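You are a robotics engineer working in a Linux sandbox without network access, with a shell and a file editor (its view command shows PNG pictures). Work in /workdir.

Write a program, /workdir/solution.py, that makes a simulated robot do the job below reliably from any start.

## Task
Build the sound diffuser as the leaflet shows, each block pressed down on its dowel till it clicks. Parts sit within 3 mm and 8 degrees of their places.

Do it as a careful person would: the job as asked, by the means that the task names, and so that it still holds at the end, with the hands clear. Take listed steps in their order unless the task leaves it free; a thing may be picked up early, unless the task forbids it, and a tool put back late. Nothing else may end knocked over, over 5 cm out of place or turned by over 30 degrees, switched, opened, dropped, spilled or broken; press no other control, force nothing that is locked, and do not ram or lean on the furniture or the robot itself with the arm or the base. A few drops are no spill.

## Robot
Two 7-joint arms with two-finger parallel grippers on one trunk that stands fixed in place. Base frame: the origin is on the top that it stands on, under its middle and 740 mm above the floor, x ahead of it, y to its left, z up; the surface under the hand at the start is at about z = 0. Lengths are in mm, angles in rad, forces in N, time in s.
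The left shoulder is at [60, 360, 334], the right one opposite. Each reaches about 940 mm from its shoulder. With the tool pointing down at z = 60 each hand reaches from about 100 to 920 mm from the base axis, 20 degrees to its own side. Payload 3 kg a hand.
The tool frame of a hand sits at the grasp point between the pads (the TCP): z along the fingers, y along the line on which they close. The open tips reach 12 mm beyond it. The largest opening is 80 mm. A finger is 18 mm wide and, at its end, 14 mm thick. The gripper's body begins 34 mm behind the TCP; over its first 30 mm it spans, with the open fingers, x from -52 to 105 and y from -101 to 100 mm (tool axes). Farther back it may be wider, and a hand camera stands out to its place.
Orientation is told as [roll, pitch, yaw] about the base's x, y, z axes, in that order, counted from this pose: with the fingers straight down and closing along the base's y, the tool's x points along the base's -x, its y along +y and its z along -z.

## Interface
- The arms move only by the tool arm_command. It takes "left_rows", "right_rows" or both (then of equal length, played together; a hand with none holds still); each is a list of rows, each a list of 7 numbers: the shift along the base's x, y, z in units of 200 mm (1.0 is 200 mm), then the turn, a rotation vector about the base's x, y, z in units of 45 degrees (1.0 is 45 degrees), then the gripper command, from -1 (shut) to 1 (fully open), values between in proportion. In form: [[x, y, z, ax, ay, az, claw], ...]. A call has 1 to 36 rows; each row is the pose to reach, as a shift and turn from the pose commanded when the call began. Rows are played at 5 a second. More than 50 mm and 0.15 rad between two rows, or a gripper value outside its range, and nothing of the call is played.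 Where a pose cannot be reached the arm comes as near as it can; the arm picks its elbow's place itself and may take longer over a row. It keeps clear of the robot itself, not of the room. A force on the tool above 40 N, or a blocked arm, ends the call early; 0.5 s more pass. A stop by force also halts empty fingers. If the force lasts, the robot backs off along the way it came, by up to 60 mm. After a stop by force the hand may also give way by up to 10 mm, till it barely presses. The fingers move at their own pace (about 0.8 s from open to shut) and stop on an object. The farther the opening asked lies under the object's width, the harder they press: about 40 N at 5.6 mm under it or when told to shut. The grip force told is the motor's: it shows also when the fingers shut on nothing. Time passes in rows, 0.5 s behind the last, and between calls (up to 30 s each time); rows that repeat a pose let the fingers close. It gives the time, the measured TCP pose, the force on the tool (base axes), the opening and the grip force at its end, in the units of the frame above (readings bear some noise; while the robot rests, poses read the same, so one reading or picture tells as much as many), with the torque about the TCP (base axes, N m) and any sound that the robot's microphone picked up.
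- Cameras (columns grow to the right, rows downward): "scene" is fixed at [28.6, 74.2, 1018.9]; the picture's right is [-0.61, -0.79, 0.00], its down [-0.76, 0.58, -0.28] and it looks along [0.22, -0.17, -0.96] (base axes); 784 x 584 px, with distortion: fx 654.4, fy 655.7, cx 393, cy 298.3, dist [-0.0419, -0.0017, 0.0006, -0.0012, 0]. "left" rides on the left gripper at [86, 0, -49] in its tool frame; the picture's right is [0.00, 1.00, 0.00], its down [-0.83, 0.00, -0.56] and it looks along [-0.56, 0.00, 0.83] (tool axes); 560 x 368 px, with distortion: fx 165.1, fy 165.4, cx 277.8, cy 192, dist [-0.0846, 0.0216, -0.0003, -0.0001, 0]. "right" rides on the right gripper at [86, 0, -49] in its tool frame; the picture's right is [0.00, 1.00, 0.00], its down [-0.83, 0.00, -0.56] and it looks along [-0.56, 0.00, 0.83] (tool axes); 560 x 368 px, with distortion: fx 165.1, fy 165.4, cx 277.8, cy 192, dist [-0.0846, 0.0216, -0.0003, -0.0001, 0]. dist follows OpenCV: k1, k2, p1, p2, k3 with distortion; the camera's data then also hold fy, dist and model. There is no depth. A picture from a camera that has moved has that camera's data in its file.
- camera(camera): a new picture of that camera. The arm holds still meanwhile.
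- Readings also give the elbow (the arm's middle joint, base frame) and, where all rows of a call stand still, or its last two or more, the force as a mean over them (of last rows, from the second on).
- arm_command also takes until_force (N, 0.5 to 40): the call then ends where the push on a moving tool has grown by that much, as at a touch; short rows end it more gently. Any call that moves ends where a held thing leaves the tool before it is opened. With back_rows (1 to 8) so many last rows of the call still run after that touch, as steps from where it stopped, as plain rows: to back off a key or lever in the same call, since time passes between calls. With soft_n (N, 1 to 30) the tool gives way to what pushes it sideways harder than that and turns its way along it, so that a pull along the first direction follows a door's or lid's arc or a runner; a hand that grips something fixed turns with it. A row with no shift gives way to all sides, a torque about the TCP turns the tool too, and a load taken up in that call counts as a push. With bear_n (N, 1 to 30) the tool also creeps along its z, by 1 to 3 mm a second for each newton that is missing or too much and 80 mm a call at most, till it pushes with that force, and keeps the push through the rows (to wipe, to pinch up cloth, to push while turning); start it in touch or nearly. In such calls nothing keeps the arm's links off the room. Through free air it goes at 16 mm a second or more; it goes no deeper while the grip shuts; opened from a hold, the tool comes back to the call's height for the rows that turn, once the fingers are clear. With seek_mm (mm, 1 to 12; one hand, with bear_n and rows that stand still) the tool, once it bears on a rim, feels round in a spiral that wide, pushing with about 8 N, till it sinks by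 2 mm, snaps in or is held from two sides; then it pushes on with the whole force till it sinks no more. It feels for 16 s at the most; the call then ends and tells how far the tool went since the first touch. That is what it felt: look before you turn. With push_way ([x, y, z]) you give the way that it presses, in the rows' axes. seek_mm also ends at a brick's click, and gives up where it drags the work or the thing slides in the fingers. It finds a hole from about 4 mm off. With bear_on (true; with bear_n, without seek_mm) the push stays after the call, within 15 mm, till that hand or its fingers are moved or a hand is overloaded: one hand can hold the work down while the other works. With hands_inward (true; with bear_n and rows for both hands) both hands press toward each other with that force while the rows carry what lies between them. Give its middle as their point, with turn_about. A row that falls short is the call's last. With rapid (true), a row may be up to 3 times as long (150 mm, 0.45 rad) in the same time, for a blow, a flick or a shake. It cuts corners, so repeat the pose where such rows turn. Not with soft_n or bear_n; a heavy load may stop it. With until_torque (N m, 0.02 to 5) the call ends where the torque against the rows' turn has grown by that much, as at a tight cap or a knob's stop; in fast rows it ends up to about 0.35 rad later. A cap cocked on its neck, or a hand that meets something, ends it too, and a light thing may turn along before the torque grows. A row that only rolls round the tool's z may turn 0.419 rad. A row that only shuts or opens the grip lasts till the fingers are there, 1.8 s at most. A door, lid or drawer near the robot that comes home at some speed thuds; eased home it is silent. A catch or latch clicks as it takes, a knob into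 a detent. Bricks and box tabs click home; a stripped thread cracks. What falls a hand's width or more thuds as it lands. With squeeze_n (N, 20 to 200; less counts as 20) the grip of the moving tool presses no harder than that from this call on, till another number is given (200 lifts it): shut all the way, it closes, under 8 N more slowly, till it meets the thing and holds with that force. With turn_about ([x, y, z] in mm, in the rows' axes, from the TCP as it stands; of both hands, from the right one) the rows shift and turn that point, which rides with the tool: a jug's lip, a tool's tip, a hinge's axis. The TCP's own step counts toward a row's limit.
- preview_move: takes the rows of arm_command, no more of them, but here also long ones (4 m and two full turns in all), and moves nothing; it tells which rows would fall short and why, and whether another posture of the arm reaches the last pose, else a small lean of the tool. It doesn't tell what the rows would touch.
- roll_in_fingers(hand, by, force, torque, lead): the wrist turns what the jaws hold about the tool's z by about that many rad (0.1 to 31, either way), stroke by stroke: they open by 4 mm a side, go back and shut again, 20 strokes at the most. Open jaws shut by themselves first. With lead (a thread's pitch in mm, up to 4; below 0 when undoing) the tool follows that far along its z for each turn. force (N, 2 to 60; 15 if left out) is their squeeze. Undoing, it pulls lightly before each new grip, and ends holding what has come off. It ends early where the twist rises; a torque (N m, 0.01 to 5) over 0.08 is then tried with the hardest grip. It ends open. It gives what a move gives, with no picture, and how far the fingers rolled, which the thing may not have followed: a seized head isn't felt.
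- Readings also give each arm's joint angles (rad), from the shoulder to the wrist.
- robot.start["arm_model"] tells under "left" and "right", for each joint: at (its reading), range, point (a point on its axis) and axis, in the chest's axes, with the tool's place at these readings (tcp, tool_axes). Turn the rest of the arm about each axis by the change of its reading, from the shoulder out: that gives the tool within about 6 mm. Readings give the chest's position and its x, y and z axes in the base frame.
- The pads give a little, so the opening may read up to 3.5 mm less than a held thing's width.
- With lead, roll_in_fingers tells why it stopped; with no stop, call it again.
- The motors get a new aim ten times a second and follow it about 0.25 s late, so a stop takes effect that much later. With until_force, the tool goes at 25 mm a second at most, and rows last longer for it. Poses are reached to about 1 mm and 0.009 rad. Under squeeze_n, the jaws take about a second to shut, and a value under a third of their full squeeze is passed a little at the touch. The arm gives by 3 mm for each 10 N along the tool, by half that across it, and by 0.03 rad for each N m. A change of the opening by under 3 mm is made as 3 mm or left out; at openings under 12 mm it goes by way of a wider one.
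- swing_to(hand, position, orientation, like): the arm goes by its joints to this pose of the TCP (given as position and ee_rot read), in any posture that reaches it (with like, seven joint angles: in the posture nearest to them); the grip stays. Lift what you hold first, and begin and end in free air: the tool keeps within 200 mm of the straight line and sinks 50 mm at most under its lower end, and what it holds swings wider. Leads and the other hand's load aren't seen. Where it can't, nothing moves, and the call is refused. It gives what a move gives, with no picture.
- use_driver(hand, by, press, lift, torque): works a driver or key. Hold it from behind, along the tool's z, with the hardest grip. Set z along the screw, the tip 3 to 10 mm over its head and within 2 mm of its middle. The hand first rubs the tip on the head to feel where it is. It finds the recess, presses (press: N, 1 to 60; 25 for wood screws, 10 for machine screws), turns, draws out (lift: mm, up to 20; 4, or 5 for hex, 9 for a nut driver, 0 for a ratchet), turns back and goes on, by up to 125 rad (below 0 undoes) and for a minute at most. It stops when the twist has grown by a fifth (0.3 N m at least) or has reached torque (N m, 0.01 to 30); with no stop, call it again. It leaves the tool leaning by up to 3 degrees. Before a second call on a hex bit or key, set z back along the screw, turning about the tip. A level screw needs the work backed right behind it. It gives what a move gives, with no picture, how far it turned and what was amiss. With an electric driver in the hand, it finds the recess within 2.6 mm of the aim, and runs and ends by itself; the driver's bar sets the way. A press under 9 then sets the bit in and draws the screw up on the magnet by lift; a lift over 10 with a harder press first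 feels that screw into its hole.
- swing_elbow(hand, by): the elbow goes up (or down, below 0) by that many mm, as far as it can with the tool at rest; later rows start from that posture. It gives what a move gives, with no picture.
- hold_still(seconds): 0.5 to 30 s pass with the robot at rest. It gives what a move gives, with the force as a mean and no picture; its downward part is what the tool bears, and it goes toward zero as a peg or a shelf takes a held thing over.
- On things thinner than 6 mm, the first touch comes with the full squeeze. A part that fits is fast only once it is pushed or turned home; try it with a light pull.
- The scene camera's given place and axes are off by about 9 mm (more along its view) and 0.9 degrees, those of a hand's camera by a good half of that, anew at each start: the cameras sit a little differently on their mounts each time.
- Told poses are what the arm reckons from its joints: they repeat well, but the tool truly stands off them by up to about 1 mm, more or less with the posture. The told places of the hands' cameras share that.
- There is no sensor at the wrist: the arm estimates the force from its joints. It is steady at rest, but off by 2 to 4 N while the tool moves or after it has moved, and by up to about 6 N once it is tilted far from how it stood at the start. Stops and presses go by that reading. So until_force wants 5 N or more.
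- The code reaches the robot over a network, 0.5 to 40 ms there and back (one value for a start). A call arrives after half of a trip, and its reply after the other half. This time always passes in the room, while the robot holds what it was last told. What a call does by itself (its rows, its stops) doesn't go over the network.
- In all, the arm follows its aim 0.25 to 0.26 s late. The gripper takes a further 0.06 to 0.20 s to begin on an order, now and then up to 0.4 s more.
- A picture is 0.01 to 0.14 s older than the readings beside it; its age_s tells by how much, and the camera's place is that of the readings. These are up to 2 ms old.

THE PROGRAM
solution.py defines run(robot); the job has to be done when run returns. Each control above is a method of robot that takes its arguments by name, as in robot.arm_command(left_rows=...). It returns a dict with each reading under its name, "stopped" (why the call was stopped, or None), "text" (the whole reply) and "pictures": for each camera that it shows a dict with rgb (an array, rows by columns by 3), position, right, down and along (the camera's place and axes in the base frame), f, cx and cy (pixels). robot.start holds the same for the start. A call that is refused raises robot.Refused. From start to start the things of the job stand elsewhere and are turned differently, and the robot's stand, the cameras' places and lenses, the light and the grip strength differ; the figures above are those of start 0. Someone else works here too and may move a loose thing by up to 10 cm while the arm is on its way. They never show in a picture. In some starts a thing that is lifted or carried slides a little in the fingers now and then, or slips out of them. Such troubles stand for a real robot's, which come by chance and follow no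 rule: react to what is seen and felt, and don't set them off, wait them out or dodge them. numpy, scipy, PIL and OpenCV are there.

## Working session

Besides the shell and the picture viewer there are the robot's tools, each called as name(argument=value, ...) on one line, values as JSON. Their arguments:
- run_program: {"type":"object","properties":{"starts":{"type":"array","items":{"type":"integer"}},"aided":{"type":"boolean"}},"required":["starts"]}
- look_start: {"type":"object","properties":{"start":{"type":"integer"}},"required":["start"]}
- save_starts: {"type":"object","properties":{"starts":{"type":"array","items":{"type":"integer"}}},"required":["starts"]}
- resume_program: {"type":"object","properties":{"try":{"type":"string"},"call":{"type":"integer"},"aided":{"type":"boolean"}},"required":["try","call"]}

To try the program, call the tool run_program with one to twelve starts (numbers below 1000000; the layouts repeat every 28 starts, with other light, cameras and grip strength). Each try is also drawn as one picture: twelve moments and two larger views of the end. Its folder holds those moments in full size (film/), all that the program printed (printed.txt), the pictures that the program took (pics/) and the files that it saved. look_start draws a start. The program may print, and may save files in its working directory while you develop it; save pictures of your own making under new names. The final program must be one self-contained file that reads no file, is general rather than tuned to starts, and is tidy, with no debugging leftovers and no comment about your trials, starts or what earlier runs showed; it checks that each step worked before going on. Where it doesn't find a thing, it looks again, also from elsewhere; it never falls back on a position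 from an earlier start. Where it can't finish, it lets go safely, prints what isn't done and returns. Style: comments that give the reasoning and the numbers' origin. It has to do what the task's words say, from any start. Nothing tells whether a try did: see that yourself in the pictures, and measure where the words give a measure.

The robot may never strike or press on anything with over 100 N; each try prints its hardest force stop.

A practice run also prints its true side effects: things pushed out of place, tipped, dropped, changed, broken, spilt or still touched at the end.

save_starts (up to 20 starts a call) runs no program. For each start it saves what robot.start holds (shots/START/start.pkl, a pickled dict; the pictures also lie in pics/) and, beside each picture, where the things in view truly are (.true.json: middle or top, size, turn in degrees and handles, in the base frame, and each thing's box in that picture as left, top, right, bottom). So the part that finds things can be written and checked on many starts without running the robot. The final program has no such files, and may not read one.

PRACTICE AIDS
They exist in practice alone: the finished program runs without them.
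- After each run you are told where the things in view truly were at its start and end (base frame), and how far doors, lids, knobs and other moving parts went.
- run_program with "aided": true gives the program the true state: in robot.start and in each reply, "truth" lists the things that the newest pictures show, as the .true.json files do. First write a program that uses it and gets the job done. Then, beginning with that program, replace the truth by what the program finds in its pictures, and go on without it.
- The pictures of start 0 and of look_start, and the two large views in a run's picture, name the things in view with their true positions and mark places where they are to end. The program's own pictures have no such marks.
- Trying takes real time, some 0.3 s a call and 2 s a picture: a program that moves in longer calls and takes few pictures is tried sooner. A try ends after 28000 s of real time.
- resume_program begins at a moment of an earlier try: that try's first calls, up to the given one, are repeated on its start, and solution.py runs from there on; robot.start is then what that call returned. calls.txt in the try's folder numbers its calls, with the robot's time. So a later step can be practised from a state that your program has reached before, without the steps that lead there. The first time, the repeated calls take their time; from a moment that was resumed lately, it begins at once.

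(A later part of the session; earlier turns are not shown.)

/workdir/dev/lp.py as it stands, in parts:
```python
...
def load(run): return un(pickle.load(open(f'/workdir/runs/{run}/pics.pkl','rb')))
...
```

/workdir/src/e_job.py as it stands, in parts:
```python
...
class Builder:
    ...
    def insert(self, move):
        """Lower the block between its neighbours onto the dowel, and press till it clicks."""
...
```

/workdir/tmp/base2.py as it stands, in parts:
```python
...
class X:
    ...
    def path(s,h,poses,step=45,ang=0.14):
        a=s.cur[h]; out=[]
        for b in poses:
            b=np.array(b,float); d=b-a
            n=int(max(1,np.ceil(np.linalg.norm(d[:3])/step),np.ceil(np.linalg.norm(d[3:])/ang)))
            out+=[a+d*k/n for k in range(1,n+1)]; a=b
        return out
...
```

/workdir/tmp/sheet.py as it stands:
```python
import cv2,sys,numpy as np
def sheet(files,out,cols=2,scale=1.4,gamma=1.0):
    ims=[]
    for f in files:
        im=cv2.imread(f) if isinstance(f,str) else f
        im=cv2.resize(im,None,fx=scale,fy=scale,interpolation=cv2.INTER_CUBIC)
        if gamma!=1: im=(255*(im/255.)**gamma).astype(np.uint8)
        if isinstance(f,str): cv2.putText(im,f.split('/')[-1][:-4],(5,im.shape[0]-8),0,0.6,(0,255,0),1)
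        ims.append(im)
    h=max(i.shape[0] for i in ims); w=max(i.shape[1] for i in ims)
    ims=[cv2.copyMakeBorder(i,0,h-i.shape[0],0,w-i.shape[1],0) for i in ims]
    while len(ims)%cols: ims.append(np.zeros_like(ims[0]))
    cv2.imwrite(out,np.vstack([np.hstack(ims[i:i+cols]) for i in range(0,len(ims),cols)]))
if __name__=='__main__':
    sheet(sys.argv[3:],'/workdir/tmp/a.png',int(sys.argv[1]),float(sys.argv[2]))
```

```bash
cd /workdir/dev; cat g1.py; echo ------; cat g2.py; echo ------; cat lp.py; echo -----; cat st.py; ls; ls ../runs | tail -30
```

```text
from lp import *
import time
def tumbled(views, kind, known, near, N=4000, rounds=14, log=None):
    step, corner = 5.0, near * [1, 1, 0] - [110, 110, 10]
    space = corner + step * np.moveaxis(np.indices((45, 45, 48)), 0, -1)
    known = [box for box in known if box.distance(near) < 200]
    seen = np.array([view.sees(space, known) for view in views])
    vote = sum(s * likeness(view, space, kind) for view, s in zip(views, seen)) / (seen.sum(0) + 0.3)
    for box in known:
        vote[box.distance(space) == 0] = -1
    vote[space[..., 2] < -1] = -1
    shape = Block(kind, [0, 0, 0], np.eye(3))
    skin = Box([0, 0, 0], 2 * shape.half - 7).edges(14)[0]
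    rim, ways = shape.edges(11)
    outward = np.sign(rim) * (np.abs(rim) > shape.half - 0.1)

    def cell(points):
        return tuple(np.moveaxis(np.clip(np.rint((points - corner) / step).astype(int), 0, np.array(vote.shape) - 1), -1, 0))

    def rate(centres, spins):
        turned = spins.as_matrix().transpose(0, 2, 1)
        points, along = centres[:, None] + rim @ turned, ways @ turned
        support, count, cells = 0, 30, cell(points)
        for view, open_to in zip(views, seen):
            eye = spins.apply(view.eye - centres, inverse=True)
            shown = (((eye[:, None] - rim) * outward).max(-1) > 0) & open_to[cells]
            support, count = support + (view.support(points, along) * shown).sum(1), count + shown.sum(1)
        return vote[cell(centres[:, None] + skin @ turned)].mean(1) + W * support / count

    rng = np.random.default_rng(0)
    from scipy.ndimage import gaussian_filter
    odds = np.maximum(gaussian_filter(np.maximum(vote,0), 1.5), 0.01) ** 6 * (np.linalg.norm((space - near)[..., :2], axis=-1) < 45)*(vote>=0)
    centres = rng.choice(space.reshape(-1, 3), N, p=odds.ravel() / odds.sum())
    spins = Rotation.random(N, rng=rng)
    scores = rate(centres, spins)
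    for keep, spread in zip(np.geomspace(N / 6, 12, rounds).astype(int), np.geomspace(5, 1, rounds)):
        parents = np.repeat(np.argsort(-scores)[:keep], N // keep)
        size = spread * rng.uniform(0.3, 1.3, (len(parents), 1)); size[::N // keep] = 0
        centres = centres[parents] + size * rng.normal(size=(len(parents), 3))
        spins = Rotation.from_rotvec(size / shape.half.max() * rng.normal(size=(len(parents), 3))) * spins[parents]
        scores = rate(centres, spins)
        best = scores.reshape(keep, -1).argmax(1) + np.arange(keep) * (N // keep)
        centres, spins, scores = centres[best], spins[best], scores[best]
    found = [refine(Block(kind, c, a), views, known, (3, 3, 3, .1, .1, .1)) for c, a in zip(centres, spins.as_matrix())]
    for b,s in zip(found,scores): b.rate=s; b.agree=b.score; b.score *= wood(b, views, known)
    return sorted(found, key=lambda b: -b.score)
W=1.0
def lean(b): return np.degrees(np.arccos(np.abs(b.axes[2]).max()))
if __name__=='__main__':
    P=load('019_start6')
    for idx in ([75,76,77,78],[75,76,77,78,108,113]):
        V=[view(P[i]) for i in idx]; p=P[108]
        known=[b for b in p['blocks'] if np.linalg.norm(b.centre[:2]-[315,-14])>30]+p['board'].blocks()+[p['board'].slab()]
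        t=time.time(); F=tumbled(V,'honey',known,np.array([325,-5,40.])); print(time.time()-t)
        for b in F[:5]: print(b.centre,'%.0f'%np.degrees(np.arccos(abs(b.axes[2,2]))),'%.2f %.2f %.2f'%(b.score,b.agree,b.rate))
    sheet([draw(P[i],[F[0]],scale=2,crop=(140,0,420,230)) for i in (76,77,108,113)],'/workdir/tmp/a.png',2,1.1)
------
import os
os.environ['OMP_NUM_THREADS']=os.environ['OPENBLAS_NUM_THREADS']='1'
from g1 import *
import g1
cv2.setNumThreads(1)
g1.W=float(sys.argv[1])
rng=np.random.default_rng(1)
for r in sys.argv[2:]:
    P=load(r); k=next(i for i,p in enumerate(P) if p['by']=='pick'); p=P[k]
    VV=[view(q) for q in P[:k] if q['by']=='look_from']
    for kind in HEIGHT:
        B=[b for b in p['blocks'] if b.kind==kind]
        for b in [B[i] for i in rng.permutation(len(B))[:3 if kind in('pale','dark') else 1]]:
            known=[o for o in p['blocks'] if o is not b]+[p['board'].slab()]+p['leaflet']
            V=showing(b,VV,known)
            t=time.time(); F=tumbled(V,kind,known,b.centre+rng.normal(0,14,3)); f=F[0]
            ang=np.degrees(np.arccos(min(1,abs(f.axes[:,2]@b.axes[:,2]))))
            print(r,kind,b.centre.round(),len(V),'err %.1f ang %.0f lean %.0f'%(np.linalg.norm(f.centre-b.centre),ang,lean(f)),'score %.2f %.2f rate %.2f'%(f.score,f.agree,f.rate),'true %.2f'%confirmed(b,V,known).score,'%.0fs'%(time.time()-t),'BAD'*int(np.linalg.norm(f.centre-b.centre)>4 or ang>8),flush=True)
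------
import pickle,sys,numpy as np,cv2
sys.path.insert(0,'/workdir/tmp')
from main import *
from sheet import sheet
np.set_printoptions(precision=2,suppress=True,linewidth=200)
def un(o):
    if isinstance(o,dict) and '__' in o:
        x=object.__new__(globals()[o['__']]); x.__dict__.update({k:un(v) for k,v in o.items() if k!='__'}); return x
    if isinstance(o,dict): return {k:un(v) for k,v in o.items()}
    if isinstance(o,list): return [un(v) for v in o]
    return o
def load(run): return un(pickle.load(open(f'/workdir/runs/{run}/pics.pkl','rb')))
def view(p): return View(p['pic'],p['cal'],[part.carried(p['pose'][:3],tool_axes(p['pose'])) for part in gripper(p['width'])])
def draw(p,boxes=(),scale=2,gamma=.6,board=False,crop=None):
    v=view(p); im=cv2.resize(p['pic']['rgb'][...,::-1],None,fx=scale,fy=scale,interpolation=cv2.INTER_CUBIC); im=np.ascontiguousarray((255*(im/255.)**gamma).astype(np.uint8))
    def dots(P,c):
        for u,w in (v.project(P)+.5)*scale-.5: cv2.circle(im,(int(round(u)),int(round(w))),0,c,1)
    for b in boxes:
        P,W=b.edges(2); dots(P[v.sees(P,[b])],(0,255,0))
    if board:
        P,W,bx=p['board'].model([])(p['board'].place); dots(P[v.sees(P,bx+list(boxes))],(255,0,255))
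    if crop: im=im[crop[1]*scale:crop[3]*scale,crop[0]*scale:crop[2]*scale].copy()
    return im
def held(p): return p['hold'].carried(p['pose'][:3],tool_axes(p['pose']))
_un=un
def un(o):
    x=_un(o)
    if isinstance(x,Block): x.half=np.array([SIDE,SIDE,HEIGHT[x.kind]])/2
    return x
-----
import sys,re,numpy as np
def nums(s): return [float(x) for x in re.findall(r'-?\d+\.?\d*',s)]
for r in sys.argv[1:]:
    print('==',r)
    T=open(f'/workdir/runs/{r}/trace.txt').read().split('MOVE ')[1:]
    for m in T:
        L=m.split('\n'); h=L[0]
        cell=re.search(r'-> (\w+)',h).group(1); br=re.findall(r'\[([^\]]*)\]',h)
        g=nums(br[1]); b=nums(br[0])
        pushes=[]
        for l in L:
            k=re.search(r"'until_force': (\d+)",l)
            if k and int(k.group(1))>10: pushes.append(k.group(1)+('*' if 'snap' in l else ''))
            if 'seek_mm' in l: pushes.append('S'+('*' if 'snap' in l else ''))
        boards=[nums(l)[:3] for l in L if l.startswith('  board')]
        holds=[nums(l) for l in L if l.startswith('  hold')]
        bias=[re.findall(r'\[([^\]]*)\]',l)[0] for l in L if 'BIAS' in l]
        tr=[l[8:48] for l in L if l.startswith('TROUBLE')]
        d=np.array(boards[-1])-boards[0] if boards else None
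        print(h.split()[0][0],h.split()[1].ljust(5),'(%4d,%4d)'%tuple(b[:2]),'t%3d'%round(g[5]*57.3),cell.rjust(4),' '.join('%.0f,%.0f/%.0f:%.2f'%(x[0],x[2],x[3],x[4]) for x in holds[:3]),'|',' '.join(pushes),'| board',np.round(d,1) if d is not None and cell!='None' else '',' '.join(bias[0].split()) if bias else '',tr or '')
b1.py
c1.py
c2.py
c3.py
c3l.py
c4.py
c5.py
c6.py
c7.py
d1.py
d2.py
d3.py
d4.py
data.py
f1.py
g1.py
g2.py
h1.py
h2.py
h3.py
h4.py
kin.py
lp.py
main.py
o1.py
o2.py
o3.py
o4.py
o5.py
o6.py
o7.py
o8.py
p1.py
p2.py
p3.py
st.py
t1.py
t10.py
t11.py
t12.py
t2.py
t3.py
t4.py
t5.py
t6.py
t7.py
t8.py
t9.py
010_start17
010_start19
010_start21
010_start23
010_start24
010_start26
010_start27
011_start0
012_start0
013_start0
014_start0
015_start0
016_start0
017_start0
018_start0
018_start17
018_start2
018_start5
019_start0
019_start1
019_start11
019_start13
019_start19
019_start21
019_start22
019_start25
019_start3
019_start4
019_start6
019_start7
```

```bash
cd /workdir/runs; for r in 018_* 019_*; do grep -n -B3 -A2 "left the tool" $r/trace.txt | cut -c1-260 | sed "s/^/$r /"; done | head -70; grep -h "left the tool" 019_start6/calls.txt | head -3 | cut -c1-400
```

```text
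019_start0 553-   pic 112 pick
019_start0 554-  follow red [ 465.44 -285.01   38.47] d [0.12 0.2  0.7 ] score 0.82 sure 4.1 
019_start0 555-    763.5 r 1 [ 465.32 -285.21   69.17   -0.     -0.      0.  ]  err [-0.82 -0.29  0.73  0.12] F [0.2 1.  1.6] w 37.4  
019_start0 556:    764.8 r 14 [242.75 -32.21 203.9   -0.02   0.    -0.  ]  err [ 220.85 -252.89  -46.9     0.98] F [ 0.7 -0.2 -0.3] w 0.0 row 3 (right): the held thing left the tool; the commanded pose is now the 
019_start0 557:TROUBLE the right hand stopped on its way (stopped in row 3 (right hand): the held thing left the tool; the commanded pose is now the measured one)
019_start0 558-    767.6 r 7 [ 397.23 -330.    309.25    0.      0.      0.44]  err [-0.33  0.4   0.25 -0.28] F [0.4 0.6 0. ] w 80.1  
019_start0 559-   pic 113 look_from
019_start11 301-   pic 71 pick
019_start11 302-  follow pale [ 38.08 149.18  12.97] d [-0.23 -1.03 -0.62] score 0.65 sure 3.4 
019_start11 303-    593.0 r 1 [ 35.76 141.58  25.98   4.42  -0.     0.  ]  err [0.64 0.62 0.82 0.26] F [-1.8  1.5  2.1] w 37.4  
019_start11 304:    594.8 r 16 [227.25 112.02 159.9    3.06   0.    -0.  ]  err [-153.15   24.88    0.9    63.08] F [-1.5  1.1 -0.4] w 0.0 row 8 (right): the held thing left the tool; the commanded pose is now the ['heard: thud']
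019_start11 305:TROUBLE the right hand stopped on its way (stopped in row 8 (right hand): the held thing left the tool; the commanded pose is now the measured one)
019_start11 306-    603.4 r 36 [ 377.96 -259.26  286.75    0.63   -0.      0.37]  err [-0.06 -0.74  0.15  0.05] F [-3.6  2.8 -1.3] w 79.9  
019_start11 307-    605.0 r 5 [ 397.23 -330.    309.25    0.      0.      0.44]  err [-0.03 -0.5   0.15 -0.33] F [-3.   1.6 -0.5] w 79.9  
019_start21 380-   pic 77 pick
019_start21 381-  follow honey [ 67.58 136.41  25.67] d [ 0.24 -0.05  0.17] score 0.81 sure 3.6 
019_start21 382-    626.2 r 1 [ 67.35 136.46  44.4    4.19  -0.    -0.  ]  err [-0.15 -0.16  0.2  -0.24] F [-0.7  0.2  0.5] w 37.4  
019_start21 383:    628.3 r 14 [219.97  81.76 178.9    3.11   0.    -0.  ]  err [-104.17   37.54   -0.2    41.64] F [-1.9 -0.8 -2.2] w 0.0 row 8 (right): the held thing left the tool; the commanded pose is now the ['heard: thud']
019_start21 384:TROUBLE the right hand stopped on its way (stopped in row 8 (right hand): the held thing left the tool; the commanded pose is now the measured one)
019_start21 385-    636.1 r 32 [ 397.23 -330.    309.25    0.      0.      0.44]  err [-0.23 -0.2  -0.35  0.02] F [-1.  -0.8 -2.5] w 79.8  
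019_start21 386-   pic 78 look_from
019_start21 --
019_start21 724-   pic 145 pick
019_start21 725-  follow dark [387.83 365.33  54.37] d [ 0.38 -0.08  0.3 ] score 0.77 sure 2.7 
019_start21 726-    981.9 l 1 [387.45 365.4   97.98  -0.08   0.     0.  ]  err [ 0.65 -0.4   0.22 -0.29] F [-1.3 -0.1  0.8] w 37.8  
019_start21 727:    983.0 l 17 [257.89  39.52 228.9   -1.6    0.    -0.  ]  err [128.91 326.38 -28.2   87.01] F [-0.1 -1.  -1.3] w 0.0 row 4 (left): the held thing left the tool; the commanded pose is now the  
019_start21 728:TROUBLE the left hand stopped on its way (stopped in row 4 (left hand): the held thing left the tool; the commanded pose is now the measured one)
019_start21 729-    985.6 l 6 [397.23 330.   309.25   0.     0.     0.44]  err [-0.53  0.8   0.35 -0.07] F [-1.5 -0.4 -1.4] w 80.0  
019_start21 730-   pic 146 look_from
019_start4 168-   pic 37 pick
019_start4 169-  follow red [ 283.4  -326.03   41.6 ] d [-0.14 -0.17  0.61] score 0.69 sure 4.3 
019_start4 170-    302.0 l 1 [ 283.55 -325.85   78.38   -3.08    0.     -0.  ]  err [ 0.05  0.55 -0.08  0.01] F [-0.6  0.  -1.2] w 37.5  
019_start4 171:    303.3 l 20 [  56.   -164.    209.9    -2.09    0.     -0.  ]  err [ 228.8 -160.8   -0.8  -56.3] F [-1.  -0.6 -1. ] w 0.0 row 5 (left): the held thing left the tool; the commanded pose is now the  
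019_start4 172:TROUBLE the left hand stopped on its way (stopped in row 5 (left hand): the held thing left the tool; the commanded pose is now the measured one)
019_start4 173-    309.7 l 26 [397.23 330.   309.25   0.     0.     0.44]  err [-0.53  0.1  -0.45  0.34] F [-1.8 -1.   0.9] w 79.9  
019_start4 174-   pic 38 look_from
019_start4 --
019_start4 194-   pic 44 pick
019_start4 195-  follow red [ 278.48 -319.96   41.53] d [ 0.02 -0.17  0.62] score 0.68 sure 1.3 
019_start4 196-    343.2 l 1 [ 278.46 -319.78   78.3    -2.71    0.      0.  ]  err [ 0.24 -0.02 -0.2  -0.01] F [-1.4 -1.   0.2] w 37.5  
019_start4 197:    344.8 l 13 [  56.   -140.    209.9    -2.09    0.      0.  ]  err [ 225.6  -180.9     0.    -37.22] F [-0.4  0.6  0.6] w 0.0 row 5 (left): the held thing left the tool; the commanded pose is now the  
019_start4 198:TROUBLE the left hand stopped on its way (stopped in row 5 (left hand): the held thing left the tool; the commanded pose is now the measured one)
019_start4 199-    350.8 l 24 [397.23 330.   309.25   0.     0.     0.44]  err [-0.03  0.9  -0.45  0.4 ] F [-2.8 -1.  -0.6] w 79.9  
019_start4 200-   pic 45 look_from
019_start4 --
019_start4 328-    567.0 r 1 [62.76 90.86 32.2   4.19 -0.   -0.52]  err [-0.36 -0.36 -0.3   0.15] F [-0.2 -1.1 -2.6] w 37.5  
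019_start4 329-    574.7 r 36 [ 479.17 -269.63  166.51    1.16   -0.     -0.52]  err [-0.57 -0.97 -0.41  0.09] F [-0.3  1.1 -1.2] w 37.5  
019_start4 330-    576.2 r 5 [ 522.74 -344.73  166.51    0.52    0.     -0.52]  err [-0.54  0.03 -0.01  0.37] F [-0.7  0.7 -1.1] w 37.5  
019_start4 331:    579.4 r 21 [ 522.74 -344.73   61.51    0.52    0.     -0.52] {'until_force': 10} err [-0.14 -0.17 35.79  0.48] F [-0.3  0.6  0.1] w 9.2 row 14 (right): the held thing left the tool; the commanded pose is now th 
019_start4 332-TROUBLE a honey block slipped out of the fingers
019_start4 333-    580.3 r 2 [ 522.6  -344.9   149.99    0.53   -0.     -0.52]  err [-0.1   0.7   0.21 -0.11] F [-0.3 -0.2 -1.6] w 0.0  
019_start6 328-   pic 66 pick
019_start6 329-  follow honey [511.4  256.01  25.49] d [-0.21 -0.22  0.12] score 0.75 sure 4.6 
019_start6 330-    555.8 r 1 [511.6  256.23  44.27   1.58  -0.    -0.  ]  err [-0.6  -0.43  0.33  0.07] F [-1.4  0.2  2.4] w 37.5  
019_start6 331:    557.7 r 13 [337.51   1.18 178.9    1.59   0.     0.  ]  err [139.09 201.52   1.    -0.65] F [-2.5 -0.5  0.7] w 0.0 row 7 (right): the held thing left the tool; the commanded pose is now the ['heard: thud']
019_start6 332:TROUBLE the right hand stopped on its way (stopped in row 7 (right hand): the held thing left the tool; the commanded pose is now the measured one)
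019_start6 333-    562.2 r 16 [ 397.23 -330.    309.25    0.      0.      0.44]  err [-0.33  0.5  -0.55  0.07] F [-1.3 -0.6  1.8] w 80.0  
019_start6 334-   pic 67 look_from
019_start6 --
019_start6 363-  search 15 [273.23 -78.66   1.39] 0.62 0.1s
019_start6 364-  board [273.23 -78.66   1.39] True 0.1s
019_start6 365-    609.7 l 1 [336.6   -0.13 178.9   -1.55   0.     0.  ]  err [-0.6  -0.37 -0.5   0.09] F [ 1.2 -1.5 -1.3] w 37.5  
019_start6 366:    611.8 l 19 [336.6   -0.13  85.07  -1.55   0.     0.  ] {'until_force': 10} err [-0.2  -0.77 52.63  0.09] F [ 0.1 -1.4  0. ] w 0.0 row 9 (left): the held thing left the tool; the commanded pose is now the  
019_start6 367-TROUBLE a honey block slipped out of the fingers
019_start6 368-    612.5 l 1 [336.4   -0.9  147.04  -1.54   0.     0.  ]  err [ 0.1   0.5  -0.04  0.11] F [ 2.  -1.7 -0.7] w 0.0  
019_start7 755-   pic 150 pick
019_start7 756-  follow dark [ 360.54 -326.58   54.81] d [0.1  0.03 0.62] score 0.80 sure 3.3 
019_start7 757-    943.9 l 1 [ 360.45 -326.61   98.09   -1.52   -0.      0.  ]  err [-0.85  2.01  0.41  0.16] F [ 0.9 -1.4  1.7] w 37.8  
019_start7 758:    945.2 l 11 [ 268.25 -105.54  228.9    -1.7     0.     -0.  ]  err [  91.15 -217.56  -27.7    10.86] F [ 0.7 -1.7  2. ] w 0.0 row 4 (left): the held thing left the tool; the commanded pose is now the  
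019_start7 759:TROUBLE the left hand stopped on its way (stopped in row 4 (left hand): the held thing left the tool; the commanded pose is now the measured one)
```

```bash
cd /workdir/runs; for r in 019_*; do echo $r; cat $r/printed.txt | cut -c1-200 | head -12; done; ls 019_start6; cat ../dev/o1.py; cat ../dev/data.py
```

```text
019_start0
the right hand stopped on its way (stopped in row 3 (right hand): the held thing left the tool; the commanded pose is now the measured one); looking again
the left hand stopped on its way (out of reach); looking again
Done: every block has clicked onto its dowel.
019_start1
a pale block is no longer where it was; looking again
Done: every block has clicked onto its dowel.
019_start11
a pale block is no longer where it was; looking again
the hand met something on its way down to a pale block; looking again
a pale block has slid too far in the fingers to be pressed; looking again
no pale block can be taken; looking again
no pale block can be taken; looking again
the right hand stopped on its way (stopped in row 8 (right hand): the held thing left the tool; the commanded pose is now the measured one); looking again
it found no way there; nothing moved; looking again
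Done: every block has clicked onto its dowel.
019_start13
a pale block is no longer where it was; looking again
a pale block is no longer where it was; looking again
Done: every block has clicked onto its dowel.
019_start19
a red block is no longer where it was; looking again
Done: every block has clicked onto its dowel.
019_start21
the right hand stopped on its way (out of reach); looking again
the right hand stopped on its way (stopped in row 8 (right hand): the held thing left the tool; the commanded pose is now the measured one); looking again
the left hand stopped on its way (stopped in row 4 (left hand): the held thing left the tool; the commanded pose is now the measured one); looking again
Done: every block has clicked onto its dowel.
019_start22
Stopping: the backboard was not found.
Not done: no block is on the board.
019_start25
the left hand stopped on its way (stopped in row 32 (left hand): the arm was blocked (hand on something outside); the commanded pose is now the measured one); looking again
the left hand stopped on its way (stopped in row 4 (left hand): the arm was blocked (hand on something outside); the commanded pose is now the measured one); looking again
the left hand stopped on its way (stopped in row 4 (left hand): the arm was blocked (hand on something outside); the commanded pose is now the measured one); looking again
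the left hand stopped on its way (stopped in row 4 (left hand): the arm was blocked (hand on something outside); the commanded pose is now the measured one); looking again
the left hand stopped on its way (stopped in row 4 (left hand): the arm was blocked (hand on something outside); the commanded pose is now the measured one); looking again
the left hand stopped on its way (stopped in row 4 (left hand): the arm was blocked (hand on something outside); the commanded pose is now the measured one); looking again
the left hand stopped on its way (stopped in row 4 (left hand): the arm was blocked (hand on something outside); the commanded pose is now the measured one); looking again
the left hand stopped on its way (stopped in row 4 (left hand): the arm was blocked (hand on something outside); the commanded pose is now the measured one); looking again
Stopping: the honey blocks could not all be put on.
the left hand stopped on its way (stopped in row 4 (left hand): the arm was blocked (hand on something outside); the commanded pose is now the measured one)
the left hand stopped on its way (stopped in row 4 (left hand): the arm was blocked (hand on something outside); the commanded pose is now the measured one)
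Not done: honey block in row 1, column 1, dark block in row 1, column 2, red block in row 1, column 4, honey block in row 1, column 5, red block in row 2, column 1, honey block in row 2, column 3, dar
019_start3
the left hand stopped on its way (out of reach); looking again
Done: every block has clicked onto its dowel.
019_start4
the left hand stopped on its way (stopped in row 5 (left hand): the held thing left the tool; the commanded pose is now the measured one); looking again
the left hand stopped on its way (stopped in row 5 (left hand): the held thing left the tool; the commanded pose is now the measured one); looking again
a pale block has slid too far in the fingers to be pressed; looking again
a honey block slipped out of the fingers; looking again
a honey block is no longer where it was; looking again
a honey block has slid too far in the fingers to be pressed; looking again
the left hand stopped on its way (out of reach); looking again
Done: every block has clicked onto its dowel.
019_start6
the right hand stopped on its way (stopped in row 7 (right hand): the held thing left the tool; the commanded pose is now the measured one); looking again
a honey block slipped out of the fingers; looking again
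a honey block is no longer where it was; looking again
the hand met something on its way down to a honey block; looking again
the hand met something on its way down to a honey block; looking again
the hand met something on its way down to a honey block; looking again
a honey block is no longer where it was; looking again
a honey block is no longer where it was; looking again
a honey block is no longer where it was; looking again
a honey block is no longer where it was; looking again
the right hand stopped on its way (stopped in row 1 (right hand): the force on the tool passed its limit at 42 N (the readings are from after the stop); the commanded pose is now the measured one); lo
a honey block found no flat place to stand; looking again
019_start7
a honey block is no longer where it was; looking again
the left hand stopped on its way (stopped in row 4 (left hand): the held thing left the tool; the commanded pose is now the measured one); looking again
Done: every block has clicked onto its dowel.
calls.txt
film
film.png
pics
pics.pkl
printed.txt
solution.py
trace.txt
import sys,time,pickle,os
os.environ['OMP_NUM_THREADS']=os.environ['OPENBLAS_NUM_THREADS']='1'
from main import *; from data import *
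cv2.setNumThreads(1)
np.set_printoptions(precision=1,suppress=True,linewidth=170)
class Fake:
    class Refused(Exception): pass
    start=pickle.load(open('/workdir/shots/0/start.pkl','rb'))
def mkview(l,arm):
    arm.reply=l['read']; pose=arm.measured()
    return View(l['pic'],arm.calibration,[p.carried(pose[:3],tool_axes(pose)) for p in gripper(80)])
def setup(s):
    B=Builder(Fake); L=log(s); views=[]; t=[time.time()]
    for k,arm in enumerate(B.arms):
        own=[mkview(L[8*k+i],arm) for i in range(1,8)]
        count,place=max((find_dowels(v) for v in own[1:4]),key=lambda f:f[0])
        place=calibrate(own[1:],place); views+=own
        arm.reply=L[8*(1-k)+3]['read']
    t.append(time.time())
    B.bench.board=Board(place); lf=read_leaflet(views); t.append(time.time())
    ok=B.suits_dowels(lf[0],views); B.bench.board.design,B.bench.leaflet=lf[0],[lf[1]]
    full=B.take_stock(views); extra=''
    if not full: 
        views+=[mkview(L[8*k],a) for k,a in enumerate(B.arms)]; full=B.take_stock(views); extra='EXTRA'
    t.append(time.time())
    d=''.join((k or '-')[0] for k in lf[0]); T=full_truth(s); err=[]
    for k,c,y,tl in T:
        e=min([np.linalg.norm(b.centre-c) for b in B.bench.blocks if b.kind==k] or [99]); err.append(e)
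    bl=B.bench.blocks
    print(s,d=='hdprhr-hdpprd-rdhphd',ok,full,extra,len(bl),'err %.1f'%max(err),'minscore',*['%.2f'%min([b.score for b in bl if b.kind==k] or [0]) for k in HEIGHT],'sure',np.array([b.sure*(1 if b.axes[2,2]>-.5 else -1) for b in bl if abs(b.axes[2,2])<.5]),'%.1f'%min(b.sure*b.axes[2,2] for b in bl if abs(b.axes[2,2])>.5),len(B.bench.spots),np.diff(t),flush=True)
    return B,views
if __name__=='__main__':
  os.makedirs('../data/bench',exist_ok=True)
  for s in map(int,sys.argv[1:]):
    B,views=setup(s); pickle.dump((B.bench.board,B.bench.leaflet,B.bench.blocks,B.bench.spots,None),open(f'../data/bench/{s}.pkl','wb'))
    v=views[1]; im=cv2.resize(v.rgb,None,fx=2,fy=2)[...,::-1].clip(0,255).astype(np.uint8).copy()
    for b in B.bench.blocks+B.bench.leaflet+[B.bench.board.slab()]:
        p=b.edges(3)[0]
        for u in v.project(p[v.sees(p,[b])])*2+.5: cv2.circle(im,tuple(u.astype(int).tolist()),0,(0,255,0))
    for u in v.project(B.bench.spots)*2: cv2.circle(im,tuple(u.astype(int).tolist()),2,(255,0,255),-1)
    cv2.imwrite(f'../data/bench/{s}.png',im[50:600,100:1020])
import pickle,glob,re,numpy as np
TR=pickle.load(open('/workdir/data/truth.pkl','rb'))
DIRS={int(re.search(r'start(\d+)',d).group(1)):d for d in sorted(glob.glob('/workdir/runs/00[89]_start*')+glob.glob('/workdir/runs/010_start*'))}
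def log(s): return pickle.load(open(DIRS[s]+'/log.pkl','rb'))
def things(s):
    out=[]
    for t in [t for l in log(s) for t in (l['truth'] or [])]+TR[s]['things']:
        if not any(o['name']==t['name'] and np.abs(np.array(o['centre'])-t['centre']).max()<5 for o in out): out.append(t)
    return out
KIND={'pale':25,'hone':50,'red ':75,'dark':100}
def true_blocks(s):
    T=[t for t in things(s) if 'block' in t['name']]
    return T
def full_truth(s):
    T=true_blocks(s); out=[(t['name'].split()[0],np.array(t['centre'][:2]+[np.mean(t['foot_top_z'])]),t['yaw'],t['tilt']) for t in T]
    return out
```

```bash
cd /workdir/dev; cat > /tmp/sh1.py <<'E'
import sys; sys.path.insert(0,'/workdir/dev')
from lp import *
ims=[]
for s in (0,1,13,21,25,19,11,3,4,6,7):
    P=load(f'019_start{s}'); ims.append(P[1]['pic']['rgb'][...,::-1].copy())
sheet(ims,'/workdir/tmp/a.png',3,1.0)
E
python /tmp/sh1.py; cat ../tmp/sheet.py
```

```text
import cv2,sys,numpy as np
def sheet(files,out,cols=2,scale=1.4,gamma=1.0):
    ims=[]
    for f in files:
        im=cv2.imread(f) if isinstance(f,str) else f
        im=cv2.resize(im,None,fx=scale,fy=scale,interpolation=cv2.INTER_CUBIC)
        if gamma!=1: im=(255*(im/255.)**gamma).astype(np.uint8)
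        if isinstance(f,str): cv2.putText(im,f.split('/')[-1][:-4],(5,im.shape[0]-8),0,0.6,(0,255,0),1)
        ims.append(im)
    h=max(i.shape[0] for i in ims); w=max(i.shape[1] for i in ims)
    ims=[cv2.copyMakeBorder(i,0,h-i.shape[0],0,w-i.shape[1],0) for i in ims]
    while len(ims)%cols: ims.append(np.zeros_like(ims[0]))
    cv2.imwrite(out,np.vstack([np.hstack(ims[i:i+cols]) for i in range(0,len(ims),cols)]))
if __name__=='__main__':
    sheet(sys.argv[3:],'/workdir/tmp/a.png',int(sys.argv[1]),float(sys.argv[2]))
```

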